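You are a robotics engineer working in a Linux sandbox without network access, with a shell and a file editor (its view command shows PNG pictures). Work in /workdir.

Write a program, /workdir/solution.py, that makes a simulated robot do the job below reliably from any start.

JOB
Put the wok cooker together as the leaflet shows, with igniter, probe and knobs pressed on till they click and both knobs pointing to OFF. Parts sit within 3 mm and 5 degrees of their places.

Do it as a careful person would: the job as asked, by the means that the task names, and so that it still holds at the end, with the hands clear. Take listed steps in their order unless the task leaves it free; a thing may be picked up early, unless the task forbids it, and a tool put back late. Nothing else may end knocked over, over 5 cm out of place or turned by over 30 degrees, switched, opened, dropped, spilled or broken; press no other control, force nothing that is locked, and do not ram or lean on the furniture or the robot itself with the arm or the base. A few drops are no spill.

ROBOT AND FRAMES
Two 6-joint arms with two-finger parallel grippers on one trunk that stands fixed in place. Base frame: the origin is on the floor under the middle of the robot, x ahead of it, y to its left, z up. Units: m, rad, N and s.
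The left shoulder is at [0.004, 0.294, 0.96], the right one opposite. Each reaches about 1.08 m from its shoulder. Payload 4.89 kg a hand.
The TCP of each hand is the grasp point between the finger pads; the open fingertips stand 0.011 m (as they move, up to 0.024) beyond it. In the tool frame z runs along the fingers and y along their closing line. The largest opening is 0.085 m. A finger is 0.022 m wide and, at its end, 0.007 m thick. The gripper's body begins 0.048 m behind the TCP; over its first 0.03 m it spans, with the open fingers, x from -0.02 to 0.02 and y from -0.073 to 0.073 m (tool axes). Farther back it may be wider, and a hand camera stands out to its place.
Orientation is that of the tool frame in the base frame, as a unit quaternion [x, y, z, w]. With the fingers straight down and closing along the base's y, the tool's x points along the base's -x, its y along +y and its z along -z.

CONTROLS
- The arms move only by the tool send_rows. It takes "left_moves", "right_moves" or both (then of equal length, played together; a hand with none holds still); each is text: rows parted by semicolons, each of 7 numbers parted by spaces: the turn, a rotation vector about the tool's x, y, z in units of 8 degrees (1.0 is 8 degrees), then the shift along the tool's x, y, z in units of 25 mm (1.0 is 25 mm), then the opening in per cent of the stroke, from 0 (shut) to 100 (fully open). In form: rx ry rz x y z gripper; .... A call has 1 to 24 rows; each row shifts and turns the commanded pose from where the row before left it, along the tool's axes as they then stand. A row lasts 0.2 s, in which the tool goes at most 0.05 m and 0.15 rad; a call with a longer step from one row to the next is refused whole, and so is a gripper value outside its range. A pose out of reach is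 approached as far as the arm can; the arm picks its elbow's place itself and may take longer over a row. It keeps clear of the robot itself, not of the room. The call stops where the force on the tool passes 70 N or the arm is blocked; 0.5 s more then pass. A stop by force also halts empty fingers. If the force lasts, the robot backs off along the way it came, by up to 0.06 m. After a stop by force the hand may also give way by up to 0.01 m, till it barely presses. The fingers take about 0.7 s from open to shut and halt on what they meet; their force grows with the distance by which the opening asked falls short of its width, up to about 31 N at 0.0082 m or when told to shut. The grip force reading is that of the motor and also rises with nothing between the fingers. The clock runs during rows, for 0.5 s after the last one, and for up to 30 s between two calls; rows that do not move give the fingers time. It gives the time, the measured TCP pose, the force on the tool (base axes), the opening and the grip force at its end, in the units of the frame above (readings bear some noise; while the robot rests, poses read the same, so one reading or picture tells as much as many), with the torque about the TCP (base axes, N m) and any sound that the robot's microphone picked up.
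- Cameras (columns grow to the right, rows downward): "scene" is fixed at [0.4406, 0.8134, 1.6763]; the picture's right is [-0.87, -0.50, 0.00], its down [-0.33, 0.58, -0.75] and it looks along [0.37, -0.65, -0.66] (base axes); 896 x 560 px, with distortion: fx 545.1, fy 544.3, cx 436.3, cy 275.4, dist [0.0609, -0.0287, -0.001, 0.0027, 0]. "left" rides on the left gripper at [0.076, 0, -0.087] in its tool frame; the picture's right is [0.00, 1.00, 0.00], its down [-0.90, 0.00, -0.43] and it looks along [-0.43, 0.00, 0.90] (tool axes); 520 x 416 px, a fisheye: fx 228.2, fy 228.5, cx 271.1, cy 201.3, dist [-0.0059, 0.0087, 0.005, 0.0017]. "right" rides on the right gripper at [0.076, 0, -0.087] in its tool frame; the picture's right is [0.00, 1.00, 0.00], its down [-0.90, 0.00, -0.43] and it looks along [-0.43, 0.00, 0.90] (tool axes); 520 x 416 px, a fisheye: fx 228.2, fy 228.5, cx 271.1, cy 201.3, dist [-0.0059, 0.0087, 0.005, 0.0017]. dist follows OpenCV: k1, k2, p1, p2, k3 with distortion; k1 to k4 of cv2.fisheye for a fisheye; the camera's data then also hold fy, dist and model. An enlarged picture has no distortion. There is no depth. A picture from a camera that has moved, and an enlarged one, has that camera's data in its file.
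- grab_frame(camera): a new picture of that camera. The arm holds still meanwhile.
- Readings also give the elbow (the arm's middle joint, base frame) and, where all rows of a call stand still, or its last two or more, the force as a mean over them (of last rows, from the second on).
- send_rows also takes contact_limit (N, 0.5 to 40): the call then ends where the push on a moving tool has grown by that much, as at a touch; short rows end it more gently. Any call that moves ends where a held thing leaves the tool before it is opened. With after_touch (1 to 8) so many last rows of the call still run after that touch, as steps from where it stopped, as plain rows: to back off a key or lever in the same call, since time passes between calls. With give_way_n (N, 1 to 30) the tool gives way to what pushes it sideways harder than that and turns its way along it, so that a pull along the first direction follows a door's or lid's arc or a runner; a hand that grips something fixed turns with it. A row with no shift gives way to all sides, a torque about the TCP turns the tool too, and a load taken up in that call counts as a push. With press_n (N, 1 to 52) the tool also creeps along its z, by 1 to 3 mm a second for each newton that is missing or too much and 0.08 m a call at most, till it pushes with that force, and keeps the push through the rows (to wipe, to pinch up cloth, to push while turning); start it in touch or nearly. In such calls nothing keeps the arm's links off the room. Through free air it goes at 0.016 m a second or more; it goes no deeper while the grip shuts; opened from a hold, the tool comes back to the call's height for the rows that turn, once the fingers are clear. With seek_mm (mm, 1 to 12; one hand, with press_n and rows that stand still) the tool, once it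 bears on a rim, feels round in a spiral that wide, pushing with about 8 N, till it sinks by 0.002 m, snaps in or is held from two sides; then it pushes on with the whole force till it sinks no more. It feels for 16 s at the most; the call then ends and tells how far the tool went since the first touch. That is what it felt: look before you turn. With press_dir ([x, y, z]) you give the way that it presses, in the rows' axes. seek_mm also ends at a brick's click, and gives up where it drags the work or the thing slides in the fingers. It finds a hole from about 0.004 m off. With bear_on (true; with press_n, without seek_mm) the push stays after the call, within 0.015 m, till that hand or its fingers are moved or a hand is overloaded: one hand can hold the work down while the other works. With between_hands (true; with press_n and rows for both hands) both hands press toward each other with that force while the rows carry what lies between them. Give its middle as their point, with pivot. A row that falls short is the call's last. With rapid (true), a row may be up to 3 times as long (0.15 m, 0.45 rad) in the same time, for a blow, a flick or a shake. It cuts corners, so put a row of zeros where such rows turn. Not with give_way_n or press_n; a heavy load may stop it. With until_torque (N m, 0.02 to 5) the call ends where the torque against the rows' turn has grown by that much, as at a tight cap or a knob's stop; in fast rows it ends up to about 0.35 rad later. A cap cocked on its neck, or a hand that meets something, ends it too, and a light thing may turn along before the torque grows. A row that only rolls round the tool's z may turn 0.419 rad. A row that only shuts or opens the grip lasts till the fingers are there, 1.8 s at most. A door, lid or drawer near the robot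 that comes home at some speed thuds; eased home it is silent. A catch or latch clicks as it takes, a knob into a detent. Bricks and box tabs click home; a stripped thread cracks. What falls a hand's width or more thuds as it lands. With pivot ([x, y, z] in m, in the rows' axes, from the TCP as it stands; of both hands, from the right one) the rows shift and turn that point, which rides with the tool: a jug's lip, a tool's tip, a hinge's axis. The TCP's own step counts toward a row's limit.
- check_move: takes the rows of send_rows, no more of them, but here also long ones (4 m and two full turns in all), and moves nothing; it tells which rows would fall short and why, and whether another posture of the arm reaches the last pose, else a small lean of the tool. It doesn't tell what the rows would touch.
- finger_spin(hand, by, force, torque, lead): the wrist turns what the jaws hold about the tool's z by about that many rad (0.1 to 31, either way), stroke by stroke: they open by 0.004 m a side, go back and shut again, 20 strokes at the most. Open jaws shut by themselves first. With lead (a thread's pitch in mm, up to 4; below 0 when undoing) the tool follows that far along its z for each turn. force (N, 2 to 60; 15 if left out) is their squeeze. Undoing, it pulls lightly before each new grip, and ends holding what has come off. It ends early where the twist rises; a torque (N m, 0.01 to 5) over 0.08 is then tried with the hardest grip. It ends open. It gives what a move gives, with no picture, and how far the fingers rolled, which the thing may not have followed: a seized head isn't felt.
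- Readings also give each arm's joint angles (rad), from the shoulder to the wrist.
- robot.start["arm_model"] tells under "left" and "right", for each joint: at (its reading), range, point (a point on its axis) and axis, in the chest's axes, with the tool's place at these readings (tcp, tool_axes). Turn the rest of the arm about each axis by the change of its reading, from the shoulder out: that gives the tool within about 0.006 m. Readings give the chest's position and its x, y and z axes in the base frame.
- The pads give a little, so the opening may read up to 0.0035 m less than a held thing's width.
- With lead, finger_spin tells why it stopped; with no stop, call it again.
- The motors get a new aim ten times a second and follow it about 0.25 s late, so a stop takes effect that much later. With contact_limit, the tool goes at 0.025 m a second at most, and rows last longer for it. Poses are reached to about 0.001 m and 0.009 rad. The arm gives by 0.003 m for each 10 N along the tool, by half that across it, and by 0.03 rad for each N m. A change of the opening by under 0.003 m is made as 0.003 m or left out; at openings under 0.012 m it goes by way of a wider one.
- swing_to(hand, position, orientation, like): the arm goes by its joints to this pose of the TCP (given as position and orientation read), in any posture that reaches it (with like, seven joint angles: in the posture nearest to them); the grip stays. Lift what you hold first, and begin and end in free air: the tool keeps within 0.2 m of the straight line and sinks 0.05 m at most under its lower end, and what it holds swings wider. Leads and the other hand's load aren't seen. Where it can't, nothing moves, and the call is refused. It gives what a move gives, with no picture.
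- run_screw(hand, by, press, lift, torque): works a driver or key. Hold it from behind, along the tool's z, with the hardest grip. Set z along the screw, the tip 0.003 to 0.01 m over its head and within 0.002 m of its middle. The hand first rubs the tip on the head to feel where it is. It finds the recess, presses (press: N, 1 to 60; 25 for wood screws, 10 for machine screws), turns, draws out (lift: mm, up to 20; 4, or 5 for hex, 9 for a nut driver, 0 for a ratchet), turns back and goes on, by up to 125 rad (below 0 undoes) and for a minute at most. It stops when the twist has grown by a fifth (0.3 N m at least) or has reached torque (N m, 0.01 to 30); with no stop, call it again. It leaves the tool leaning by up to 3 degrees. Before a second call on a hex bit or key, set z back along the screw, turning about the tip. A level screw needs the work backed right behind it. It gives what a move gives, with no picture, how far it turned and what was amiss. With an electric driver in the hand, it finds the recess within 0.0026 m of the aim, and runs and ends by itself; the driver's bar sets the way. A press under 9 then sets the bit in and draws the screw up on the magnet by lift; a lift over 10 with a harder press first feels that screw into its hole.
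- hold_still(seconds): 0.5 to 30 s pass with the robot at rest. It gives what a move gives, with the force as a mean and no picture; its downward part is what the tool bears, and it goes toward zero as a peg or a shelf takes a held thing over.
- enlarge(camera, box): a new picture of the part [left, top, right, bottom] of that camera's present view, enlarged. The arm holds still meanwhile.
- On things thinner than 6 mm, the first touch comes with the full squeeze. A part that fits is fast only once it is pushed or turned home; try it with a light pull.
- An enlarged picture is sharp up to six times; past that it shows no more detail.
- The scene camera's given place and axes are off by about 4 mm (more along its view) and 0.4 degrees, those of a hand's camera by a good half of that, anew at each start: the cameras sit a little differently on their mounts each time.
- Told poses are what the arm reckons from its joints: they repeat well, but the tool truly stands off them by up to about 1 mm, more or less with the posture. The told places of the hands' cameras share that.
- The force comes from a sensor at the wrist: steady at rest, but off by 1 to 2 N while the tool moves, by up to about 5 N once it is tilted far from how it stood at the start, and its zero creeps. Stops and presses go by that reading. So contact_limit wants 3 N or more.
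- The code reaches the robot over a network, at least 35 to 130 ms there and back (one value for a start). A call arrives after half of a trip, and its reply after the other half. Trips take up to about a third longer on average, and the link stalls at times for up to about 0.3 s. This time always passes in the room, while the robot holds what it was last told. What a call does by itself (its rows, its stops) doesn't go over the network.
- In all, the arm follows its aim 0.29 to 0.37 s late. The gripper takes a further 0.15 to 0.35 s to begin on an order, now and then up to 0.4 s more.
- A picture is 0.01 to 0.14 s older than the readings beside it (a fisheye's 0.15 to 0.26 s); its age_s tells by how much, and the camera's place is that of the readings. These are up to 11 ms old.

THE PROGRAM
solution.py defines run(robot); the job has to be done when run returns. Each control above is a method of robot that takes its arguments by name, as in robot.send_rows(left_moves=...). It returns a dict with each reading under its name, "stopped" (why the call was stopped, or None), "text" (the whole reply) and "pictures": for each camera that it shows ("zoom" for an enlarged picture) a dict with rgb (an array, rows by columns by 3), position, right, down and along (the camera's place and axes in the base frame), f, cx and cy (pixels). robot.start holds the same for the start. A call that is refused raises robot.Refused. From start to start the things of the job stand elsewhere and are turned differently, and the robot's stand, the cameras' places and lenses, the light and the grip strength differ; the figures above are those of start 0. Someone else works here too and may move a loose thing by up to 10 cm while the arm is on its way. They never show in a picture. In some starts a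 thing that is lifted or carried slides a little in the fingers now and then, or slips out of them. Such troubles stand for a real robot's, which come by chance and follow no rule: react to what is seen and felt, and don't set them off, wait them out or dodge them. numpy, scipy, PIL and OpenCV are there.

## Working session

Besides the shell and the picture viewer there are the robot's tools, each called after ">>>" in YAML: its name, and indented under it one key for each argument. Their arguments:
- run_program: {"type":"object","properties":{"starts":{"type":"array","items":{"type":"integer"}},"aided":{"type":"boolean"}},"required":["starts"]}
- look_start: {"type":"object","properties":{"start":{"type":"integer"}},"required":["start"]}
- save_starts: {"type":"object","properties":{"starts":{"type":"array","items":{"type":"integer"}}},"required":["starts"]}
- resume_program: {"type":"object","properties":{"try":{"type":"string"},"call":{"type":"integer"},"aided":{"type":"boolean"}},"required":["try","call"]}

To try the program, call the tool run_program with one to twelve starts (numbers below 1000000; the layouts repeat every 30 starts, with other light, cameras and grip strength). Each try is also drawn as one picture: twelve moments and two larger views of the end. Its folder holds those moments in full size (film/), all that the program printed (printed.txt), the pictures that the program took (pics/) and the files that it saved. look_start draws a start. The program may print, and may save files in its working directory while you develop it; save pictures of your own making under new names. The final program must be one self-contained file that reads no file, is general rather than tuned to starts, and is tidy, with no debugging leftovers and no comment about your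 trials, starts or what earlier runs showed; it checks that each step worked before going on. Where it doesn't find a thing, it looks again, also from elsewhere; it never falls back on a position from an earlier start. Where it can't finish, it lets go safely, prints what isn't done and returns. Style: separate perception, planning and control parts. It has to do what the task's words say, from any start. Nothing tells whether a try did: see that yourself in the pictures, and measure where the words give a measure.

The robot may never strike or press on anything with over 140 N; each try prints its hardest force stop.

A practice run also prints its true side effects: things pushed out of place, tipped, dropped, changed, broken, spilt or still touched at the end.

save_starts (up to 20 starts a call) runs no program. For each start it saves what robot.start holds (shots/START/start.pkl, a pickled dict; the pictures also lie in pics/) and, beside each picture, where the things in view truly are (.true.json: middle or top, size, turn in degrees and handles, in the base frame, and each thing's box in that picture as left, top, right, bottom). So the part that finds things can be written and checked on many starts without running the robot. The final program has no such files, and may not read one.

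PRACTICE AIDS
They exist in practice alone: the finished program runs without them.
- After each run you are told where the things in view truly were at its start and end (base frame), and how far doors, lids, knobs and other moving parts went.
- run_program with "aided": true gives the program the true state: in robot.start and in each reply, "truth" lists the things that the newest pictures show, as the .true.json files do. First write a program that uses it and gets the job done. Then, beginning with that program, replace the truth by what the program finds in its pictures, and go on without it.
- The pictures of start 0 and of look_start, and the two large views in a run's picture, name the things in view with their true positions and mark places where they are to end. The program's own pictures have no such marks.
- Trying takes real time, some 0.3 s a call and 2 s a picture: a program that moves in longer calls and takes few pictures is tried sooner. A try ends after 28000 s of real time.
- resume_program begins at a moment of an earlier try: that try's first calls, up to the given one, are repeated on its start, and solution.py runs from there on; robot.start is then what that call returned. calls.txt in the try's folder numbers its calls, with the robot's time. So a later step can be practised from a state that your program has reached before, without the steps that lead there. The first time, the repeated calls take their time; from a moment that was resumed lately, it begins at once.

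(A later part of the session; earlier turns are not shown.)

```bash
cd /workdir; python3 - <<'E'
import json,pickle,collections,numpy as np
D=collections.defaultdict(list)
for i in range(30):
    s=pickle.load(open(f'shots/{i}/start.pkl','rb'))
    seen=[]
    for c in ('scene','left','right'):
        for t in json.load(open(f'shots/{i}/pics/000_{c}.true.json'))['things']:
            key=(t['name'],tuple(t['centre']))
            if key not in seen:
                seen.append(key); D[t['name']].append((i,t))
    p=s['pictures']['scene']
    print(i,len(seen),p['position'],p['f'],p['rgb'].shape,s['pictures']['left']['rgb'].shape,s['pictures']['left']['f'],s['pictures']['left']['model'],s['left_position'],s['right_position'],s['chest position'])
for n,l in D.items():
    print('==',n,len(l))
    for i,t in l: print(i,t['centre'],t['size'],t['yaw'],t['tilt'],t['foot_top_z'],{k:v for k,v in t.items() if k not in ('name','centre','size','yaw','tilt','foot_top_z','box')} or '')
E
```

```text
0 15 [0.4406 0.8134 1.6763] 545.1 (560, 896, 3) (416, 520, 3) 228.2 fisheye [0.4657, 0.0911, 1.2021] [0.5114, -0.2309, 1.2237] [-0.0002, 0.0001, 0.9601]
1 16 [0.0942 1.5908 1.9814] 752.5 (560, 896, 3) (416, 520, 3) 228.2 fisheye [0.5179, 0.2144, 1.1779] [0.5201, -0.2089, 1.1759] [0.0, 0.0003, 0.96]
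2 16 [0.0751 0.8077 1.5759] 685.8 (560, 896, 3) (416, 520, 3) 228.2 fisheye [0.4681, 0.074, 1.1839] [0.4626, -0.3169, 1.2674] [0.0, -0.0001, 0.9601]
3 15 [0.5796 0.778  1.7667] 487.4 (560, 896, 3) (416, 520, 3) 228.2 fisheye [0.4592, 0.1183, 1.2015] [0.4868, -0.2777, 1.2164] [0.0002, -0.0001, 0.9601]
4 15 [ 0.3723 -0.4967  1.9058] 529.1 (560, 896, 3) (416, 520, 3) 228.2 fisheye [0.4515, 0.1453, 1.2388] [0.4075, -0.2419, 1.2757] [-0.0001, -0.0001, 0.9601]
5 16 [0.2961 0.7548 1.7099] 557.0 (560, 896, 3) (416, 520, 3) 228.2 fisheye [0.4467, 0.16, 1.2369] [0.4547, -0.3281, 1.2596] [0.0001, 0.0001, 0.9599]
6 15 [0.1444 1.2094 1.8492] 752.5 (560, 896, 3) (416, 520, 3) 228.2 fisheye [0.4893, 0.2729, 1.2064] [0.436, -0.1881, 1.2434] [-0.0001, 0.0001, 0.9601]
7 15 [0.3672 0.9908 1.6622] 601.8 (560, 896, 3) (416, 520, 3) 228.2 fisheye [0.4062, 0.2451, 1.2675] [0.5385, -0.1557, 1.1682] [0.0, -0.0001, 0.9601]
8 14 [0.5418 0.8416 2.0041] 557.5 (560, 896, 3) (416, 520, 3) 228.2 fisheye [0.4308, 0.1974, 1.2647] [0.3809, -0.5887, 1.2215] [-0.0, 0.0002, 0.96]
9 15 [0.1112 0.7242 2.2064] 752.5 (560, 896, 3) (416, 520, 3) 228.2 fisheye [0.3711, 0.115, 1.2574] [0.4381, -0.1807, 1.2606] [-0.0001, 0.0003, 0.96]
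10 15 [0.5441 0.7787 1.9068] 471.3 (560, 896, 3) (416, 520, 3) 228.2 fisheye [0.3707, 0.1135, 1.2466] [0.4869, -0.2775, 1.1887] [0.0001, -0.0001, 0.9599]
11 14 [0.5681 0.8642 1.8449] 462.0 (560, 896, 3) (416, 520, 3) 228.2 fisheye [0.4716, 0.3028, 1.2448] [0.3735, -0.1065, 1.2412] [0.0001, -0.0, 0.9598]
12 14 [0.485  0.9892 1.6815] 514.1 (560, 896, 3) (416, 520, 3) 228.2 fisheye [0.4942, 0.2642, 1.2467] [0.3671, -0.1244, 1.272] [0.0001, 0.0001, 0.9601]
13 15 [0.2436 1.0955 1.9212] 722.8 (560, 896, 3) (416, 520, 3) 228.2 fisheye [0.4437, 0.1669, 1.2224] [0.4379, -0.182, 1.2548] [-0.0, -0.0, 0.9601]
14 15 [0.396  0.7856 1.8299] 489.5 (560, 896, 3) (416, 520, 3) 228.2 fisheye [0.3584, 0.1493, 1.2663] [0.4328, -0.1926, 1.2686] [-0.0002, -0.0, 0.96]
15 14 [ 0.3606 -0.5391  1.6561] 603.4 (560, 896, 3) (416, 520, 3) 228.2 fisheye [0.4839, 0.2817, 1.2506] [0.3721, -0.1109, 1.2516] [-0.0, 0.0002, 0.96]
16 15 [0.1343 1.1478 1.7774] 752.5 (560, 896, 3) (416, 520, 3) 228.2 fisheye [0.4594, 0.1177, 1.2123] [0.4879, -0.277, 1.196] [0.0, 0.0002, 0.9601]
17 15 [0.0771 0.9074 1.5742] 627.2 (560, 896, 3) (416, 520, 3) 228.2 fisheye [0.3609, 0.1431, 1.2764] [0.4176, -0.2243, 1.2668] [0.0001, -0.0001, 0.96]
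18 15 [0.3256 0.7549 1.7407] 603.9 (560, 896, 3) (416, 520, 3) 228.2 fisheye [0.3764, 0.0941, 1.235] [0.5015, -0.2502, 1.2057] [-0.0, -0.0001, 0.9599]
19 15 [0.4976 0.719  1.8752] 501.0 (560, 896, 3) (416, 520, 3) 228.2 fisheye [0.3658, 0.129, 1.2528] [0.5276, -0.3282, 1.2054] [-0.0001, -0.0, 0.9602]
20 15 [0.253  1.1518 1.8013] 752.5 (560, 896, 3) (416, 520, 3) 228.2 fisheye [0.4365, 0.1848, 1.2616] [0.5205, -0.3408, 1.1729] [-0.0002, 0.0, 0.9599]
21 15 [0.4528 1.255  1.9522] 652.5 (560, 896, 3) (416, 520, 3) 228.2 fisheye [0.51, 0.2326, 1.227] [0.4493, -0.1527, 1.2195] [0.0001, -0.0002, 0.96]
22 15 [ 0.3277 -0.5853  1.5867] 638.1 (560, 896, 3) (416, 520, 3) 228.2 fisheye [0.4974, 0.2583, 1.1773] [0.3609, -0.142, 1.2709] [0.0, 0.0001, 0.96]
23 14 [0.5004 0.8287 1.7404] 498.0 (560, 896, 3) (416, 520, 3) 228.2 fisheye [0.3735, 0.107, 1.264] [0.4061, -0.2436, 1.273] [-0.0, -0.0, 0.9601]
24 16 [0.5156 0.9693 1.6561] 515.0 (560, 896, 3) (416, 520, 3) 228.2 fisheye [0.4992, 0.2555, 1.2089] [0.4149, -0.2294, 1.257] [-0.0001, 0.0, 0.96]
25 16 [0.5719 0.8743 1.7129] 484.0 (560, 896, 3) (416, 520, 3) 228.2 fisheye [0.5013, 0.251, 1.2223] [0.4993, -0.2547, 1.226] [0.0002, -0.0, 0.9599]
26 16 [-0.06    0.8259  2.0465] 752.5 (560, 896, 3) (416, 520, 3) 228.2 fisheye [0.523, 0.2008, 1.195] [0.4355, -0.1874, 1.2258] [-0.0001, 0.0, 0.9598]
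27 15 [0.5173 0.88   1.6973] 506.4 (560, 896, 3) (416, 520, 3) 228.2 fisheye [0.4491, 0.1535, 1.2199] [0.565, -0.2669, 1.18] [0.0001, 0.0001, 0.9601]
28 16 [0.0149 0.8097 1.6433] 679.0 (560, 896, 3) (416, 520, 3) 228.2 fisheye [0.4673, 0.3101, 1.2495] [0.4566, -0.1281, 1.1936] [-0.0001, -0.0001, 0.9602]
29 16 [0.0344 1.1906 1.7743] 752.5 (560, 896, 3) (416, 520, 3) 228.2 fisheye [0.5073, 0.238, 1.2259] [0.5135, -0.2249, 1.206] [0.0001, 0.0002, 0.9598]
== wok cooker body 30
0 [0.845, 0.038, 0.945] [0.25, 0.324, 0.091] -91.0 0 [0.9, 0.991] 
1 [0.715, 0.135, 0.945] [0.25, 0.324, 0.091] -90.0 0 [0.9, 0.991] 
2 [0.715, 0.035, 0.945] [0.25, 0.324, 0.091] -90.0 0 [0.9, 0.991] 
3 [0.815, 0.035, 0.945] [0.25, 0.324, 0.091] -90.0 0 [0.9, 0.991] 
4 [0.765, 0.035, 0.945] [0.25, 0.324, 0.091] -90.0 0 [0.9, 0.991] 
5 [0.744, 0.031, 0.945] [0.25, 0.324, 0.091] -91.0 0 [0.9, 0.991] 
6 [0.815, 0.185, 0.945] [0.25, 0.324, 0.091] -90.0 0 [0.9, 0.991] 
7 [0.815, 0.185, 0.945] [0.25, 0.324, 0.091] -90.0 0 [0.9, 0.991] 
8 [0.897, 0.233, 0.945] [0.25, 0.324, 0.091] -91.0 0 [0.9, 0.991] 
9 [0.815, 0.135, 0.945] [0.25, 0.324, 0.091] -90.0 0 [0.9, 0.991] 
10 [0.865, 0.085, 0.945] [0.25, 0.324, 0.091] -90.0 0 [0.9, 0.991] 
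11 [0.778, 0.183, 0.945] [0.25, 0.324, 0.091] 93.0 0 [0.9, 0.991] 
12 [0.765, 0.185, 0.945] [0.25, 0.324, 0.091] -90.0 0 [0.9, 0.991] 
13 [0.715, 0.085, 0.945] [0.25, 0.324, 0.091] -90.0 0 [0.9, 0.991] 
14 [0.765, 0.135, 0.945] [0.25, 0.324, 0.091] -90.0 0 [0.9, 0.991] 
15 [0.765, 0.235, 0.945] [0.25, 0.324, 0.091] -90.0 0 [0.9, 0.991] 
16 [0.765, 0.085, 0.945] [0.25, 0.324, 0.091] -90.0 0 [0.9, 0.991] 
17 [0.715, 0.185, 0.945] [0.25, 0.324, 0.091] -90.0 0 [0.9, 0.991] 
18 [0.865, 0.035, 0.945] [0.25, 0.324, 0.091] -90.0 0 [0.9, 0.991] 
19 [0.915, 0.085, 0.945] [0.25, 0.324, 0.091] -90.0 0 [0.9, 0.991] 
20 [0.915, 0.085, 0.945] [0.25, 0.324, 0.091] -90.0 0 [0.9, 0.991] 
21 [0.865, 0.235, 0.945] [0.25, 0.324, 0.091] -90.0 0 [0.9, 0.991] 
22 [0.759, 0.183, 0.945] [0.25, 0.324, 0.091] -93.0 0 [0.9, 0.991] 
23 [0.829, 0.083, 0.945] [0.25, 0.324, 0.091] -90.0 0 [0.9, 0.991] 
24 [0.765, 0.135, 0.945] [0.25, 0.324, 0.091] -90.0 0 [0.9, 0.991] 
25 [0.815, 0.085, 0.945] [0.25, 0.324, 0.091] -90.0 0 [0.9, 0.991] 
26 [0.715, 0.085, 0.945] [0.25, 0.324, 0.091] -90.0 0 [0.9, 0.991] 
27 [0.692, 0.088, 0.945] [0.25, 0.324, 0.091] 91.0 0 [0.9, 0.991] 
28 [0.715, 0.185, 0.945] [0.25, 0.324, 0.091] -90.0 0 [0.9, 0.991] 
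29 [0.715, 0.135, 0.945] [0.25, 0.324, 0.091] -90.0 0 [0.9, 0.991] 
== drip bowl 30
0 [0.792, 0.445, 0.92] [0.172, 0.172, 0.016] -90.0 0 [0.912, 0.928] 
1 [0.669, 0.544, 0.92] [0.172, 0.172, 0.016] -155.0 0 [0.912, 0.928] 
2 [0.717, 0.468, 0.92] [0.172, 0.172, 0.016] 45.0 0 [0.912, 0.928] 
3 [0.742, 0.442, 0.92] [0.172, 0.172, 0.016] -90.0 0 [0.912, 0.928] 
4 [0.608, 0.457, 0.92] [0.172, 0.172, 0.016] -80.0 0 [0.912, 0.928] 
5 [0.692, 0.445, 0.92] [0.172, 0.172, 0.016] -90.0 0 [0.912, 0.928] 
6 [0.756, 0.599, 0.92] [0.172, 0.172, 0.016] -88.0 0 [0.912, 0.928] 
7 [0.837, 0.609, 0.92] [0.172, 0.172, 0.016] -119.0 0 [0.912, 0.928] 
8 [0.926, 0.629, 0.92] [0.172, 0.172, 0.016] 98.0 0 [0.912, 0.928] 
9 [0.742, 0.545, 0.92] [0.172, 0.172, 0.016] -90.0 0 [0.912, 0.928] 
10 [0.878, 0.537, 0.92] [0.172, 0.172, 0.016] 42.0 0 [0.912, 0.928] 
11 [0.742, 0.595, 0.92] [0.172, 0.172, 0.016] -90.0 0 [0.912, 0.928] 
12 [0.692, 0.595, 0.92] [0.172, 0.172, 0.016] -90.0 0 [0.912, 0.928] 
13 [0.679, 0.495, 0.92] [0.172, 0.172, 0.016] -89.0 0 [0.912, 0.928] 
14 [0.74, 0.559, 0.92] [0.172, 0.172, 0.016] -22.0 0 [0.912, 0.928] 
15 [0.738, 0.656, 0.92] [0.172, 0.172, 0.016] -71.0 0 [0.912, 0.928] 
16 [0.728, 0.487, 0.92] [0.172, 0.172, 0.016] 85.0 0 [0.912, 0.928] 
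17 [0.677, 0.583, 0.92] [0.172, 0.172, 0.016] -79.0 0 [0.912, 0.928] 
18 [0.892, 0.481, 0.92] [0.172, 0.172, 0.016] -78.0 0 [0.912, 0.928] 
19 [0.924, 0.522, 0.92] [0.172, 0.172, 0.016] 180.0 0 [0.912, 0.928] 
20 [0.898, 0.509, 0.92] [0.172, 0.172, 0.016] 52.0 0 [0.912, 0.928] 
21 [0.715, 0.664, 0.92] [0.172, 0.172, 0.016] -88.0 0 [0.912, 0.928] 
22 [0.625, 0.614, 0.92] [0.172, 0.172, 0.016] -8.0 0 [0.912, 0.928] 
23 [0.808, 0.502, 0.92] [0.172, 0.172, 0.016] 172.0 0 [0.912, 0.928] 
24 [0.72, 0.552, 0.92] [0.172, 0.172, 0.016] -90.0 0 [0.912, 0.928] 
25 [0.775, 0.483, 0.92] [0.172, 0.172, 0.016] 13.0 0 [0.912, 0.928] 
26 [0.647, 0.495, 0.92] [0.172, 0.172, 0.016] -87.0 0 [0.912, 0.928] 
27 [0.754, 0.495, 0.92] [0.172, 0.172, 0.016] -15.0 0 [0.912, 0.928] 
28 [0.642, 0.595, 0.92] [0.172, 0.172, 0.016] -90.0 0 [0.912, 0.928] 
29 [0.705, 0.542, 0.92] [0.172, 0.172, 0.016] -11.0 0 [0.912, 0.928] 
== large grey crown 30
0 [0.863, 0.25, 0.922] [0.114, 0.114, 0.02] 179.0 0 [0.912, 0.932] 
1 [0.671, 0.342, 0.922] [0.114, 0.114, 0.02] 102.0 0 [0.912, 0.932] 
2 [0.662, 0.259, 0.922] [0.114, 0.114, 0.02] -94.0 0 [0.912, 0.932] 
3 [0.822, 0.263, 0.922] [0.114, 0.114, 0.02] -44.0 0 [0.912, 0.932] 
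4 [0.793, 0.341, 0.922] [0.114, 0.114, 0.02] -172.0 12 [0.898, 0.945] 
5 [0.718, 0.257, 0.922] [0.114, 0.114, 0.02] -90.0 0 [0.912, 0.932] 
6 [0.804, 0.43, 0.922] [0.114, 0.114, 0.02] 108.0 0 [0.912, 0.932] 
7 [0.768, 0.407, 0.922] [0.114, 0.114, 0.02] -90.0 0 [0.912, 0.932] 
8 [0.894, 0.454, 0.922] [0.114, 0.114, 0.02] -93.0 0 [0.912, 0.932] 
9 [0.768, 0.357, 0.922] [0.114, 0.114, 0.02] -90.0 0 [0.912, 0.932] 
10 [0.827, 0.318, 0.922] [0.114, 0.114, 0.02] 141.0 0 [0.912, 0.932] 
11 [0.768, 0.407, 0.922] [0.114, 0.114, 0.02] -90.0 0 [0.912, 0.932] 
12 [0.748, 0.403, 0.922] [0.114, 0.114, 0.02] 145.0 0 [0.912, 0.932] 
13 [0.729, 0.308, 0.922] [0.114, 0.114, 0.02] 128.0 0 [0.912, 0.932] 
14 [0.775, 0.344, 0.922] [0.114, 0.114, 0.02] 101.0 0 [0.912, 0.932] 
15 [0.718, 0.457, 0.922] [0.114, 0.114, 0.02] -90.0 0 [0.912, 0.932] 
16 [0.73, 0.304, 0.922] [0.114, 0.114, 0.02] -91.0 0 [0.912, 0.932] 
17 [0.668, 0.407, 0.922] [0.114, 0.114, 0.02] -90.0 0 [0.912, 0.932] 
18 [0.879, 0.244, 0.922] [0.114, 0.114, 0.02] 6.0 0 [0.912, 0.932] 
19 [0.883, 0.319, 0.922] [0.114, 0.114, 0.02] -171.0 0 [0.912, 0.932] 
20 [0.854, 0.309, 0.922] [0.114, 0.114, 0.02] -90.0 0 [0.912, 0.932] 
21 [0.832, 0.457, 0.922] [0.114, 0.114, 0.02] -170.0 0 [0.912, 0.932] 
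22 [0.776, 0.401, 0.922] [0.114, 0.114, 0.02] -166.0 0 [0.912, 0.932] 
23 [0.823, 0.307, 0.922] [0.114, 0.114, 0.02] -92.0 0 [0.912, 0.932] 
24 [0.75, 0.391, 0.922] [0.114, 0.114, 0.02] -85.0 0 [0.912, 0.932] 
25 [0.775, 0.307, 0.922] [0.114, 0.114, 0.02] -90.0 0 [0.912, 0.932] 
26 [0.722, 0.314, 0.922] [0.114, 0.114, 0.02] -124.0 0 [0.912, 0.932] 
27 [0.739, 0.319, 0.922] [0.114, 0.114, 0.02] -4.0 0 [0.912, 0.932] 
28 [0.668, 0.407, 0.922] [0.114, 0.114, 0.02] -90.0 0 [0.912, 0.932] 
29 [0.66, 0.364, 0.922] [0.114, 0.114, 0.02] -91.0 0 [0.912, 0.932] 
== small brass crown 30
0 [0.679, 0.241, 0.923] [0.038, 0.038, 0.022] -128.0 0 [0.912, 0.934] 
1 [0.504, 0.289, 0.918] [0.038, 0.038, 0.022] -161.0 26 [0.898, 0.938] 
2 [0.563, 0.226, 0.923] [0.038, 0.038, 0.022] -88.0 0 [0.912, 0.934] 
3 [0.666, 0.225, 0.923] [0.038, 0.038, 0.022] -113.0 0 [0.912, 0.934] 
4 [0.756, 0.206, 0.923] [0.038, 0.038, 0.022] 168.0 0 [0.912, 0.934] 
5 [0.603, 0.267, 0.923] [0.038, 0.038, 0.022] -15.0 0 [0.912, 0.934] 
6 [0.657, 0.44, 0.923] [0.038, 0.038, 0.022] -54.0 0 [0.912, 0.934] 
7 [0.67, 0.383, 0.923] [0.038, 0.038, 0.022] 95.0 0 [0.912, 0.934] 
8 [0.741, 0.443, 0.923] [0.038, 0.038, 0.022] -125.0 0 [0.912, 0.934] 
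9 [0.589, 0.326, 0.918] [0.038, 0.038, 0.022] 74.0 28 [0.897, 0.939] 
10 [0.657, 0.295, 0.923] [0.038, 0.038, 0.022] -153.0 0 [0.912, 0.934] 
11 [0.591, 0.601, 0.919] [0.038, 0.038, 0.022] -29.0 32 [0.897, 0.942] 
12 [0.633, 0.366, 0.923] [0.038, 0.038, 0.022] -6.0 0 [0.912, 0.934] 
13 [0.529, 0.471, 0.919] [0.038, 0.038, 0.022] 51.0 34 [0.895, 0.944] 
14 [0.589, 0.314, 0.923] [0.038, 0.038, 0.022] 95.0 0 [0.912, 0.934] 
15 [0.557, 0.405, 0.923] [0.038, 0.038, 0.022] -142.0 0 [0.912, 0.934] 
16 [0.564, 0.326, 0.923] [0.038, 0.038, 0.022] -54.0 0 [0.912, 0.934] 
17 [0.576, 0.347, 0.923] [0.038, 0.038, 0.022] 74.0 0 [0.912, 0.934] 
18 [0.697, 0.438, 0.923] [0.038, 0.038, 0.022] 81.0 0 [0.912, 0.934] 
19 [0.705, 0.296, 0.923] [0.038, 0.038, 0.022] 97.0 0 [0.912, 0.934] 
20 [0.753, 0.254, 0.923] [0.038, 0.038, 0.022] -104.0 0 [0.912, 0.934] 
21 [0.682, 0.399, 0.923] [0.038, 0.038, 0.022] 76.0 0 [0.912, 0.934] 
22 [0.61, 0.46, 0.923] [0.038, 0.038, 0.022] 65.0 0 [0.912, 0.934] 
23 [0.722, 0.246, 0.923] [0.038, 0.038, 0.022] 87.0 0 [0.912, 0.934] 
24 [0.584, 0.327, 0.923] [0.038, 0.038, 0.022] -125.0 0 [0.912, 0.934] 
25 [0.61, 0.5, 0.923] [0.038, 0.038, 0.022] -165.0 0 [0.912, 0.934] 
26 [0.504, 0.341, 0.919] [0.038, 0.038, 0.022] 84.0 34 [0.898, 0.941] 
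27 [0.601, 0.359, 0.923] [0.038, 0.038, 0.022] -21.0 0 [0.912, 0.934] 
28 [0.514, 0.56, 0.923] [0.038, 0.038, 0.022] -149.0 0 [0.912, 0.934] 
29 [0.512, 0.368, 0.923] [0.038, 0.038, 0.022] 67.0 0 [0.912, 0.934] 
== black flame ring 30
0 [0.791, -0.187, 0.918] [0.123, 0.123, 0.012] -90.0 0 [0.912, 0.924] 
1 [0.644, -0.092, 0.918] [0.123, 0.123, 0.012] -87.0 0 [0.912, 0.924] 
2 [0.703, -0.216, 0.918] [0.123, 0.123, 0.012] 35.0 0 [0.912, 0.924] 
3 [0.753, -0.18, 0.918] [0.123, 0.123, 0.012] -162.0 0 [0.912, 0.924] 
4 [0.733, -0.199, 0.918] [0.123, 0.123, 0.012] -84.0 0 [0.912, 0.924] 
5 [0.694, -0.195, 0.918] [0.123, 0.123, 0.012] -91.0 0 [0.912, 0.924] 
6 [0.708, -0.045, 0.918] [0.123, 0.123, 0.012] -93.0 0 [0.912, 0.924] 
7 [0.728, -0.03, 0.918] [0.123, 0.123, 0.012] -90.0 0 [0.912, 0.924] 
8 [0.842, 0.008, 0.918] [0.123, 0.123, 0.012] -90.0 0 [0.912, 0.924] 
9 [0.802, -0.074, 0.918] [0.123, 0.123, 0.012] -83.0 0 [0.912, 0.924] 
10 [0.843, -0.148, 0.918] [0.123, 0.123, 0.012] 81.0 0 [0.912, 0.924] 
11 [0.741, -0.037, 0.918] [0.123, 0.123, 0.012] -90.0 0 [0.912, 0.924] 
12 [0.711, -0.074, 0.918] [0.123, 0.123, 0.012] -90.0 0 [0.912, 0.924] 
13 [0.641, -0.137, 0.918] [0.123, 0.123, 0.012] -90.0 0 [0.912, 0.924] 
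14 [0.691, -0.087, 0.918] [0.123, 0.123, 0.012] -90.0 0 [0.912, 0.924] 
15 [0.706, -0.002, 0.918] [0.123, 0.123, 0.012] -93.0 0 [0.912, 0.924] 
16 [0.714, -0.122, 0.918] [0.123, 0.123, 0.012] -98.0 0 [0.912, 0.924] 
17 [0.678, -0.09, 0.918] [0.123, 0.123, 0.012] 18.0 0 [0.912, 0.924] 
18 [0.791, -0.187, 0.918] [0.123, 0.123, 0.012] -90.0 0 [0.912, 0.924] 
19 [0.883, -0.142, 0.918] [0.123, 0.123, 0.012] -179.0 0 [0.912, 0.924] 
20 [0.856, -0.196, 0.918] [0.123, 0.123, 0.012] 105.0 0 [0.912, 0.924] 
21 [0.848, -0.01, 0.918] [0.123, 0.123, 0.012] -58.0 0 [0.912, 0.924] 
22 [0.684, -0.039, 0.918] [0.123, 0.123, 0.012] -91.0 0 [0.912, 0.924] 
23 [0.833, -0.17, 0.918] [0.123, 0.123, 0.012] -170.0 0 [0.912, 0.924] 
24 [0.757, -0.123, 0.918] [0.123, 0.123, 0.012] -163.0 0 [0.912, 0.924] 
25 [0.78, -0.147, 0.918] [0.123, 0.123, 0.012] -10.0 0 [0.912, 0.924] 
26 [0.661, -0.155, 0.918] [0.123, 0.123, 0.012] 8.0 0 [0.912, 0.924] 
27 [0.691, -0.137, 0.918] [0.123, 0.123, 0.012] -90.0 0 [0.912, 0.924] 
28 [0.683, -0.052, 0.918] [0.123, 0.123, 0.012] -127.0 0 [0.912, 0.924] 
< truncated lines 185-280 >
...44] [0.088, 0.02, 0.064] -93.0 0 [0.912, 0.976] 
15 [0.577, -0.195, 0.944] [0.088, 0.02, 0.064] -93.0 0 [0.912, 0.976] 
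16 [0.72, -0.387, 0.944] [0.088, 0.02, 0.064] -93.0 0 [0.912, 0.976] 
16 [0.751, -0.292, 0.944] [0.088, 0.02, 0.064] 164.0 0 [0.912, 0.976] 
16 [0.579, -0.286, 0.944] [0.088, 0.02, 0.064] -37.0 0 [0.912, 0.976] 
16 [0.584, -0.386, 0.944] [0.088, 0.02, 0.064] -101.0 0 [0.912, 0.976] 
17 [0.67, -0.302, 0.944] [0.088, 0.02, 0.064] 22.0 0 [0.912, 0.976] 
17 [0.671, 0.022, 0.944] [0.088, 0.02, 0.064] -11.0 0 [0.912, 0.976] 
17 [0.578, -0.238, 0.944] [0.088, 0.02, 0.064] -90.0 0 [0.912, 0.976] 
17 [0.525, -0.27, 0.944] [0.088, 0.02, 0.064] -77.0 0 [0.912, 0.976] 
18 [0.803, -0.402, 0.944] [0.088, 0.02, 0.064] 71.0 0 [0.912, 0.976] 
18 [0.672, -0.366, 0.944] [0.088, 0.02, 0.064] -7.0 0 [0.912, 0.976] 
18 [0.816, -0.284, 0.944] [0.088, 0.02, 0.064] -180.0 0 [0.912, 0.976] 
18 [0.747, -0.484, 0.909] [0.088, 0.02, 0.064] -138.0 95 [0.896, 0.921] 
19 [0.895, -0.418, 0.944] [0.088, 0.02, 0.064] 104.0 0 [0.912, 0.976] 
19 [0.818, -0.346, 0.944] [0.088, 0.02, 0.064] -91.0 0 [0.912, 0.976] 
19 [0.707, -0.181, 0.944] [0.088, 0.02, 0.064] 170.0 0 [0.912, 0.976] 
19 [0.707, -0.315, 0.944] [0.088, 0.02, 0.064] -122.0 0 [0.912, 0.976] 
20 [0.963, -0.38, 0.922] [0.088, 0.02, 0.064] 177.0 44 [0.869, 0.976] 
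20 [0.852, -0.415, 0.944] [0.088, 0.02, 0.064] 78.0 0 [0.912, 0.976] 
20 [0.787, -0.384, 0.944] [0.088, 0.02, 0.064] -78.0 0 [0.912, 0.976] 
20 [0.72, -0.369, 0.944] [0.088, 0.02, 0.064] -98.0 0 [0.912, 0.976] 
21 [0.84, -0.25, 0.944] [0.088, 0.02, 0.064] 95.0 0 [0.912, 0.976] 
21 [0.78, -0.165, 0.944] [0.088, 0.02, 0.064] 82.0 0 [0.912, 0.976] 
21 [0.728, -0.188, 0.944] [0.088, 0.02, 0.064] -90.0 0 [0.912, 0.976] 
21 [0.674, -0.188, 0.944] [0.088, 0.02, 0.064] -90.0 0 [0.912, 0.976] 
22 [0.733, -0.193, 0.944] [0.088, 0.02, 0.064] 104.0 0 [0.912, 0.976] 
22 [0.659, -0.237, 0.944] [0.088, 0.02, 0.064] 83.0 0 [0.912, 0.976] 
22 [0.619, -0.24, 0.944] [0.088, 0.02, 0.064] -91.0 0 [0.912, 0.976] 
22 [0.563, -0.19, 0.944] [0.088, 0.02, 0.064] 64.0 0 [0.912, 0.976] 
23 [0.834, -0.315, 0.944] [0.088, 0.02, 0.064] -118.0 0 [0.912, 0.976] 
23 [0.782, -0.338, 0.944] [0.088, 0.02, 0.064] -90.0 0 [0.912, 0.976] 
23 [0.728, -0.338, 0.944] [0.088, 0.02, 0.064] -90.0 0 [0.912, 0.976] 
23 [0.674, -0.338, 0.944] [0.088, 0.02, 0.064] -90.0 0 [0.912, 0.976] 
24 [0.767, -0.285, 0.944] [0.088, 0.02, 0.064] 172.0 0 [0.912, 0.976] 
24 [0.682, -0.288, 0.944] [0.088, 0.02, 0.064] -90.0 0 [0.912, 0.976] 
24 [0.628, -0.288, 0.944] [0.088, 0.02, 0.064] -90.0 0 [0.912, 0.976] 
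24 [0.559, -0.275, 0.944] [0.088, 0.02, 0.064] -101.0 0 [0.912, 0.976] 
25 [0.784, -0.382, 0.944] [0.088, 0.02, 0.064] -105.0 0 [0.912, 0.976] 
25 [0.71, -0.408, 0.944] [0.088, 0.02, 0.064] 112.0 0 [0.912, 0.976] 
25 [0.865, -0.256, 0.922] [0.088, 0.02, 0.064] 170.0 44 [0.869, 0.976] 
25 [0.742, -0.279, 0.944] [0.088, 0.02, 0.064] 77.0 0 [0.912, 0.976] 
26 [0.687, -0.281, 0.944] [0.088, 0.02, 0.064] -123.0 0 [0.912, 0.976] 
26 [0.632, -0.338, 0.944] [0.088, 0.02, 0.064] -90.0 0 [0.912, 0.976] 
26 [0.578, -0.338, 0.944] [0.088, 0.02, 0.064] -90.0 0 [0.912, 0.976] 
26 [0.684, -0.385, 0.944] [0.088, 0.02, 0.064] 108.0 0 [0.912, 0.976] 
27 [0.81, -0.275, 0.91] [0.088, 0.02, 0.064] 87.0 90 [0.9, 0.92] 
27 [0.694, -0.36, 0.944] [0.088, 0.02, 0.064] 83.0 0 [0.912, 0.976] 
27 [0.63, -0.341, 0.944] [0.088, 0.02, 0.064] 119.0 0 [0.912, 0.976] 
27 [0.574, -0.338, 0.944] [0.088, 0.02, 0.064] -90.0 0 [0.912, 0.976] 
28 [0.682, -0.238, 0.944] [0.088, 0.02, 0.064] -92.0 0 [0.912, 0.976] 
28 [0.628, -0.236, 0.944] [0.088, 0.02, 0.064] -92.0 0 [0.912, 0.976] 
28 [0.672, -0.17, 0.944] [0.088, 0.02, 0.064] -1.0 0 [0.912, 0.976] 
28 [0.564, -0.25, 0.944] [0.088, 0.02, 0.064] 34.0 0 [0.912, 0.976] 
29 [0.719, -0.356, 0.944] [0.088, 0.02, 0.064] 165.0 0 [0.912, 0.976] 
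29 [0.658, -0.263, 0.944] [0.088, 0.02, 0.064] -165.0 0 [0.912, 0.976] 
29 [0.578, -0.288, 0.944] [0.088, 0.02, 0.064] -90.0 0 [0.912, 0.976] 
29 [0.503, -0.219, 0.944] [0.088, 0.02, 0.064] 95.0 0 [0.912, 0.976] 
== white igniter 30
0 [0.808, 0.333, 0.919] [0.014, 0.014, 0.028] 148.0 90 [0.912, 0.926] 
1 [0.508, 0.544, 0.919] [0.014, 0.014, 0.028] 98.0 90 [0.912, 0.926] 
2 [0.487, 0.195, 0.907] [0.014, 0.014, 0.028] -18.0 90 [0.897, 0.917] 
3 [0.624, 0.399, 0.919] [0.014, 0.014, 0.028] 124.0 90 [0.912, 0.926] 
4 [0.64, 0.17, 0.907] [0.014, 0.014, 0.028] -94.0 88 [0.897, 0.917] 
5 [0.624, 0.318, 0.919] [0.014, 0.014, 0.028] 25.0 90 [0.912, 0.926] 
6 [0.614, 0.345, 0.907] [0.014, 0.014, 0.028] -177.0 90 [0.899, 0.915] 
7 [0.652, 0.499, 0.919] [0.014, 0.014, 0.028] 50.0 90 [0.912, 0.926] 
8 [0.775, 0.545, 0.919] [0.014, 0.014, 0.028] -69.0 90 [0.912, 0.926] 
9 [0.708, 0.437, 0.919] [0.014, 0.014, 0.028] -145.0 90 [0.912, 0.926] 
10 [0.654, 0.376, 0.919] [0.014, 0.014, 0.028] 33.0 90 [0.912, 0.926] 
11 [0.658, 0.404, 0.919] [0.014, 0.014, 0.028] 13.0 90 [0.912, 0.926] 
12 [0.572, 0.604, 0.919] [0.014, 0.014, 0.028] -143.0 90 [0.912, 0.926] 
13 [0.578, 0.243, 0.919] [0.014, 0.014, 0.028] 143.0 90 [0.912, 0.926] 
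14 [0.605, 0.592, 0.919] [0.014, 0.014, 0.028] -21.0 90 [0.909, 0.929] 
15 [0.569, 0.672, 0.919] [0.014, 0.014, 0.028] -164.0 90 [0.912, 0.926] 
16 [0.535, 0.499, 0.907] [0.014, 0.014, 0.028] 31.0 90 [0.899, 0.915] 
17 [0.48, 0.446, 0.907] [0.014, 0.014, 0.028] 26.0 90 [0.899, 0.915] 
18 [0.752, 0.211, 0.919] [0.014, 0.014, 0.028] 81.0 90 [0.912, 0.926] 
19 [0.784, 0.244, 0.919] [0.014, 0.014, 0.028] 138.0 90 [0.912, 0.926] 
20 [0.724, 0.304, 0.919] [0.014, 0.014, 0.028] -7.0 90 [0.912, 0.926] 
21 [0.661, 0.497, 0.919] [0.014, 0.014, 0.028] -9.0 90 [0.912, 0.926] 
22 [0.615, 0.357, 0.919] [0.014, 0.014, 0.028] -70.0 90 [0.912, 0.926] 
23 [0.733, 0.369, 0.919] [0.014, 0.014, 0.028] 151.0 90 [0.912, 0.926] 
24 [0.555, 0.538, 0.907] [0.014, 0.014, 0.028] 163.0 90 [0.899, 0.915] 
25 [0.611, 0.383, 0.919] [0.014, 0.014, 0.028] -32.0 90 [0.912, 0.926] 
26 [0.591, 0.378, 0.919] [0.014, 0.014, 0.028] 19.0 90 [0.912, 0.926] 
27 [0.581, 0.536, 0.919] [0.014, 0.014, 0.028] 24.0 90 [0.912, 0.926] 
28 [0.546, 0.341, 0.919] [0.014, 0.014, 0.028] -121.0 90 [0.912, 0.926] 
29 [0.568, 0.58, 0.919] [0.014, 0.014, 0.028] -164.0 90 [0.912, 0.926] 
== copper flame probe 30
0 [0.671, 0.404, 0.919] [0.014, 0.014, 0.028] 6.0 90 [0.912, 0.926] 
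1 [0.542, 0.386, 0.919] [0.014, 0.014, 0.028] -133.0 90 [0.912, 0.926] 
2 [0.515, 0.274, 0.919] [0.014, 0.014, 0.028] -167.0 90 [0.912, 0.926] 
3 [0.613, 0.187, 0.919] [0.014, 0.014, 0.028] -41.0 90 [0.912, 0.926] 
4 [0.613, 0.315, 0.919] [0.014, 0.014, 0.028] -100.0 88 [0.909, 0.929] 
5 [0.523, 0.373, 0.907] [0.014, 0.014, 0.028] 12.0 90 [0.897, 0.917] 
6 [0.606, 0.367, 0.907] [0.014, 0.014, 0.028] -35.0 88 [0.897, 0.917] 
7 [0.626, 0.368, 0.919] [0.014, 0.014, 0.028] 108.0 90 [0.912, 0.926] 
8 [0.764, 0.577, 0.919] [0.014, 0.014, 0.028] 143.0 90 [0.912, 0.926] 
9 [0.636, 0.515, 0.919] [0.014, 0.014, 0.028] -163.0 90 [0.912, 0.926] 
10 [0.707, 0.371, 0.919] [0.014, 0.014, 0.028] -160.0 90 [0.912, 0.926] 
11 [0.833, 0.485, 0.919] [0.014, 0.014, 0.028] 104.0 90 [0.912, 0.926] 
12 [0.618, 0.455, 0.919] [0.014, 0.014, 0.028] -74.0 90 [0.912, 0.926] 
13 [0.608, 0.249, 0.919] [0.014, 0.014, 0.028] 95.0 90 [0.912, 0.926] 
14 [0.676, 0.287, 0.919] [0.014, 0.014, 0.028] 106.0 90 [0.909, 0.929] 
15 [0.634, 0.427, 0.919] [0.014, 0.014, 0.028] 141.0 90 [0.912, 0.926] 
16 [0.646, 0.354, 0.919] [0.014, 0.014, 0.028] -64.0 90 [0.912, 0.926] 
17 [0.542, 0.405, 0.919] [0.014, 0.014, 0.028] -38.0 90 [0.909, 0.929] 
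18 [0.733, 0.273, 0.919] [0.014, 0.014, 0.028] 163.0 90 [0.912, 0.926] 
19 [0.734, 0.498, 0.919] [0.014, 0.014, 0.028] 151.0 90 [0.912, 0.926] 
20 [0.71, 0.488, 0.919] [0.014, 0.014, 0.028] -77.0 90 [0.912, 0.926] 
21 [0.708, 0.534, 0.919] [0.014, 0.014, 0.028] -134.0 90 [0.912, 0.926] 
22 [0.533, 0.318, 0.907] [0.014, 0.014, 0.028] 158.0 90 [0.897, 0.917] 
23 [0.682, 0.49, 0.919] [0.014, 0.014, 0.028] -126.0 90 [0.912, 0.926] 
24 [0.657, 0.355, 0.919] [0.014, 0.014, 0.028] -129.0 88 [0.909, 0.929] 
25 [0.61, 0.266, 0.919] [0.014, 0.014, 0.028] -124.0 90 [0.912, 0.926] 
26 [0.561, 0.319, 0.919] [0.014, 0.014, 0.028] -147.0 90 [0.912, 0.926] 
27 [0.606, 0.474, 0.919] [0.014, 0.014, 0.028] 138.0 90 [0.912, 0.926] 
28 [0.59, 0.408, 0.919] [0.014, 0.014, 0.028] -106.0 90 [0.912, 0.926] 
29 [0.535, 0.566, 0.919] [0.014, 0.014, 0.028] 121.0 90 [0.912, 0.926] 
== black gas knob 60
0 [0.678, -0.142, 0.924] [0.038, 0.038, 0.024] -90.0 0 [0.912, 0.936] 
0 [0.729, -0.293, 0.924] [0.038, 0.038, 0.024] 158.0 0 [0.912, 0.936] 
1 [0.505, -0.335, 0.92] [0.038, 0.038, 0.024] 12.0 30 [0.899, 0.941] 
1 [0.533, -0.122, 0.924] [0.038, 0.038, 0.024] -87.0 0 [0.912, 0.936] 
2 [0.511, -0.136, 0.924] [0.038, 0.038, 0.024] -106.0 0 [0.912, 0.936] 
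2 [0.528, -0.212, 0.924] [0.038, 0.038, 0.024] -90.0 0 [0.912, 0.936] 
3 [0.612, -0.124, 0.924] [0.038, 0.038, 0.024] -118.0 0 [0.912, 0.936] 
3 [0.628, -0.212, 0.924] [0.038, 0.038, 0.024] -90.0 0 [0.912, 0.936] 
4 [0.551, -0.151, 0.924] [0.038, 0.038, 0.024] -98.0 0 [0.912, 0.936] 
4 [0.578, -0.212, 0.924] [0.038, 0.038, 0.024] -90.0 0 [0.912, 0.936] 
5 [0.571, -0.147, 0.924] [0.038, 0.038, 0.024] -158.0 0 [0.912, 0.936] 
5 [0.682, -0.405, 0.924] [0.038, 0.038, 0.024] 116.0 0 [0.912, 0.936] 
6 [0.794, -0.206, 0.924] [0.038, 0.038, 0.024] -65.0 0 [0.912, 0.936] 
6 [0.711, -0.158, 0.924] [0.038, 0.038, 0.024] 165.0 0 [0.912, 0.936] 
7 [0.675, -0.151, 0.924] [0.038, 0.038, 0.024] 172.0 0 [0.912, 0.936] 
7 [0.626, 0.007, 0.924] [0.038, 0.038, 0.024] -95.0 0 [0.912, 0.936] 
8 [0.729, 0.053, 0.924] [0.038, 0.038, 0.024] -90.0 0 [0.912, 0.936] 
8 [0.729, -0.017, 0.924] [0.038, 0.038, 0.024] -90.0 0 [0.912, 0.936] 
9 [0.628, -0.042, 0.924] [0.038, 0.038, 0.024] -90.0 0 [0.912, 0.936] 
9 [0.695, -0.252, 0.924] [0.038, 0.038, 0.024] 120.0 0 [0.912, 0.936] 
10 [0.856, -0.285, 0.924] [0.038, 0.038, 0.024] 80.0 0 [0.912, 0.936] 
10 [0.678, -0.162, 0.924] [0.038, 0.038, 0.024] -90.0 0 [0.912, 0.936] 
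11 [0.589, -0.047, 0.919] [0.038, 0.038, 0.024] -109.0 28 [0.897, 0.942] 
11 [0.734, -0.156, 0.924] [0.038, 0.038, 0.024] -29.0 0 [0.912, 0.936] 
12 [0.561, 0.046, 0.92] [0.038, 0.038, 0.024] 112.0 30 [0.897, 0.942] 
12 [0.557, -0.07, 0.924] [0.038, 0.038, 0.024] 39.0 0 [0.912, 0.936] 
13 [0.513, -0.297, 0.924] [0.038, 0.038, 0.024] 111.0 0 [0.912, 0.936] 
13 [0.616, -0.339, 0.924] [0.038, 0.038, 0.024] 110.0 0 [0.912, 0.936] 
14 [0.637, -0.2, 0.924] [0.038, 0.038, 0.024] -174.0 0 [0.912, 0.936] 
14 [0.539, -0.038, 0.92] [0.038, 0.038, 0.024] 30.0 29 [0.897, 0.943] 
15 [0.559, 0.056, 0.92] [0.038, 0.038, 0.024] 25.0 33 [0.897, 0.944] 
15 [0.592, -0.02, 0.924] [0.038, 0.038, 0.024] -93.0 0 [0.912, 0.936] 
16 [0.556, -0.076, 0.924] [0.038, 0.038, 0.024] -62.0 0 [0.912, 0.936] 
16 [0.541, -0.161, 0.921] [0.038, 0.038, 0.024] 131.0 36 [0.895, 0.946] 
17 [0.489, -0.145, 0.92] [0.038, 0.038, 0.024] -5.0 30 [0.899, 0.94] 
17 [0.528, -0.062, 0.924] [0.038, 0.038, 0.024] -90.0 0 [0.912, 0.936] 
18 [0.678, -0.142, 0.924] [0.038, 0.038, 0.024] -90.0 0 [0.912, 0.936] 
18 [0.686, -0.203, 0.924] [0.038, 0.038, 0.024] -143.0 0 [0.912, 0.936] 
19 [0.794, -0.245, 0.924] [0.038, 0.038, 0.024] -156.0 0 [0.912, 0.936] 
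19 [0.702, -0.401, 0.924] [0.038, 0.038, 0.024] -92.0 0 [0.912, 0.936] 
20 [0.726, -0.094, 0.924] [0.038, 0.038, 0.024] -90.0 0 [0.912, 0.936] 
20 [0.726, -0.164, 0.924] [0.038, 0.038, 0.024] -90.0 0 [0.912, 0.936] 
21 [0.67, 0.049, 0.924] [0.038, 0.038, 0.024] 162.0 0 [0.912, 0.936] 
21 [0.678, -0.012, 0.924] [0.038, 0.038, 0.024] -90.0 0 [0.912, 0.936] 
22 [0.549, -0.039, 0.924] [0.038, 0.038, 0.024] 119.0 0 [0.912, 0.936] 
22 [0.675, -0.15, 0.924] [0.038, 0.038, 0.024] -168.0 0 [0.912, 0.936] 
23 [0.681, -0.104, 0.924] [0.038, 0.038, 0.024] 72.0 0 [0.912, 0.936] 
23 [0.656, -0.172, 0.924] [0.038, 0.038, 0.024] 45.0 0 [0.912, 0.936] 
24 [0.539, -0.049, 0.92] [0.038, 0.038, 0.024] -145.0 29 [0.897, 0.943] 
24 [0.62, -0.052, 0.924] [0.038, 0.038, 0.024] 132.0 0 [0.912, 0.936] 
25 [0.616, -0.075, 0.924] [0.038, 0.038, 0.024] -168.0 0 [0.912, 0.936] 
25 [0.628, -0.162, 0.924] [0.038, 0.038, 0.024] -90.0 0 [0.912, 0.936] 
26 [0.528, -0.092, 0.924] [0.038, 0.038, 0.024] -90.0 0 [0.912, 0.936] 
26 [0.515, -0.365, 0.924] [0.038, 0.038, 0.024] 135.0 0 [0.912, 0.936] 
27 [0.578, -0.092, 0.924] [0.038, 0.038, 0.024] -90.0 0 [0.912, 0.936] 
27 [0.54, -0.183, 0.92] [0.038, 0.038, 0.024] 15.0 32 [0.898, 0.942] 
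28 [0.533, 0.013, 0.924] [0.038, 0.038, 0.024] -92.0 0 [0.912, 0.936] 
28 [0.545, -0.045, 0.924] [0.038, 0.038, 0.024] -72.0 0 [0.912, 0.936] 
29 [0.528, -0.042, 0.924] [0.038, 0.038, 0.024] -90.0 0 [0.912, 0.936] 
29 [0.618, -0.189, 0.924] [0.038, 0.038, 0.024] -140.0 0 [0.912, 0.936] 
== small drying board 24
0 [0.755, -0.285, 0.906] [0.34, 0.21, 0.012] -90.0 0 [0.9, 0.912] 
1 [0.613, -0.192, 0.906] [0.34, 0.21, 0.012] -87.0 0 [0.9, 0.912] 
2 [0.605, -0.285, 0.906] [0.34, 0.21, 0.012] -90.0 0 [0.9, 0.912] 
3 [0.705, -0.285, 0.906] [0.34, 0.21, 0.012] -90.0 0 [0.9, 0.912] 
4 [0.655, -0.285, 0.906] [0.34, 0.21, 0.012] -90.0 0 [0.9, 0.912] 
5 [0.657, -0.292, 0.906] [0.34, 0.21, 0.012] -91.0 0 [0.9, 0.912] 
6 [0.705, -0.135, 0.906] [0.34, 0.21, 0.012] -90.0 0 [0.9, 0.912] 
7 [0.692, -0.128, 0.906] [0.34, 0.21, 0.012] -90.0 0 [0.9, 0.912] 
9 [0.705, -0.185, 0.906] [0.34, 0.21, 0.012] -90.0 0 [0.9, 0.912] 
10 [0.755, -0.235, 0.906] [0.34, 0.21, 0.012] -90.0 0 [0.9, 0.912] 
13 [0.605, -0.235, 0.906] [0.34, 0.21, 0.012] -90.0 0 [0.9, 0.912] 
14 [0.655, -0.185, 0.906] [0.34, 0.21, 0.012] -90.0 0 [0.9, 0.912] 
16 [0.655, -0.235, 0.906] [0.34, 0.21, 0.012] -90.0 0 [0.9, 0.912] 
17 [0.605, -0.135, 0.906] [0.34, 0.21, 0.012] -90.0 0 [0.9, 0.912] 
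18 [0.755, -0.285, 0.906] [0.34, 0.21, 0.012] -90.0 0 [0.9, 0.912] 
19 [0.792, -0.243, 0.906] [0.34, 0.21, 0.012] -91.0 0 [0.9, 0.912] 
20 [0.803, -0.237, 0.906] [0.34, 0.21, 0.012] -90.0 0 [0.9, 0.912] 
21 [0.755, -0.085, 0.906] [0.34, 0.21, 0.012] -90.0 0 [0.9, 0.912] 
24 [0.655, -0.185, 0.906] [0.34, 0.21, 0.012] -90.0 0 [0.9, 0.912] 
25 [0.705, -0.235, 0.906] [0.34, 0.21, 0.012] -90.0 0 [0.9, 0.912] 
26 [0.605, -0.235, 0.906] [0.34, 0.21, 0.012] -90.0 0 [0.9, 0.912] 
27 [0.655, -0.235, 0.906] [0.34, 0.21, 0.012] -90.0 0 [0.9, 0.912] 
28 [0.605, -0.132, 0.906] [0.34, 0.21, 0.012] -92.0 0 [0.9, 0.912] 
29 [0.605, -0.185, 0.906] [0.34, 0.21, 0.012] -90.0 0 [0.9, 0.912] 
== large drying board 9
1 [0.63, 0.464, 0.906] [0.36, 0.24, 0.012] -88.0 0 [0.9, 0.912] 
2 [0.633, 0.364, 0.906] [0.36, 0.24, 0.012] -88.0 0 [0.9, 0.912] 
5 [0.67, 0.362, 0.906] [0.36, 0.24, 0.012] -90.0 0 [0.9, 0.912] 
22 [0.67, 0.512, 0.906] [0.36, 0.24, 0.012] -90.0 0 [0.9, 0.912] 
24 [0.697, 0.469, 0.906] [0.36, 0.24, 0.012] -90.0 0 [0.9, 0.912] 
25 [0.726, 0.412, 0.906] [0.36, 0.24, 0.012] -90.0 0 [0.9, 0.912] 
26 [0.629, 0.411, 0.906] [0.36, 0.24, 0.012] -87.0 0 [0.9, 0.912] 
28 [0.62, 0.512, 0.906] [0.36, 0.24, 0.012] -90.0 0 [0.9, 0.912] 
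29 [0.613, 0.47, 0.906] [0.36, 0.24, 0.012] -91.0 0 [0.9, 0.912] 
```

```bash
cd /workdir; python3 - <<'E'
import json,pickle,collections,numpy as np
D=collections.defaultdict(list)
for i in range(30):
    seen=[]
    for c in ('scene','left','right'):
        for t in json.load(open(f'shots/{i}/pics/000_{c}.true.json'))['things']:
            key=(t['name'],tuple(t['centre']))
            if key not in seen:
                seen.append(key); D[t['name']].append((i,t))
for n in ('black flame cap','wok support finger','black flame ring'):
    l=D[n]
    print('==',n,len(l))
    for i,t in l:
        if t['tilt']!=0 or t['foot_top_z'][0]!=0.912: print(i,t['centre'],t['yaw'],t['tilt'],t['foot_top_z'])
E
cat > solution.py <<'E'
import numpy as np
def run(robot):
    r=robot.start
    import PIL.Image as I
    for i,b in enumerate([[90,130,380,410],[100,240,200,310],[180,190,280,280],[250,140,340,230],[150,280,250,360],[220,230,310,310],[280,190,370,270],[190,320,290,400],[250,270,340,350],[290,230,370,300],[365,205,551,339],[420,220,480,270],[302,350,500,478],[487,140,615,264]]):
        p=robot.enlarge(camera='scene',box=b)
        z=p['pictures']['zoom']
        print({a:(b if a!='rgb' else b.shape) for a,b in z.items()}, p['clock'] if 'clock' in p else None)
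    print(p['text'])
E
```

```text
== black flame cap 30
5 [0.774, -0.298, 0.913] -88.0 38 [0.894, 0.932]
6 [0.588, -0.061, 0.913] -62.0 38 [0.89, 0.936]
== wok support finger 120
6 [0.86, -0.31, 0.91] -110.0 90 [0.9, 0.92]
7 [0.684, -0.36, 0.921] 109.0 47 [0.867, 0.975]
10 [0.691, -0.437, 0.909] -22.0 95 [0.896, 0.921]
10 [0.887, -0.449, 0.922] 118.0 45 [0.868, 0.976]
11 [0.783, -0.364, 0.909] 167.0 95 [0.896, 0.921]
13 [0.609, -0.465, 0.909] 18.0 95 [0.896, 0.921]
13 [0.776, -0.275, 0.912] 102.0 93 [0.9, 0.923]
14 [0.803, -0.242, 0.911] 47.0 92 [0.898, 0.924]
18 [0.747, -0.484, 0.909] -138.0 95 [0.896, 0.921]
20 [0.963, -0.38, 0.922] 177.0 44 [0.869, 0.976]
25 [0.865, -0.256, 0.922] 170.0 44 [0.869, 0.976]
27 [0.81, -0.275, 0.91] 87.0 90 [0.9, 0.92]
== black flame ring 30
```

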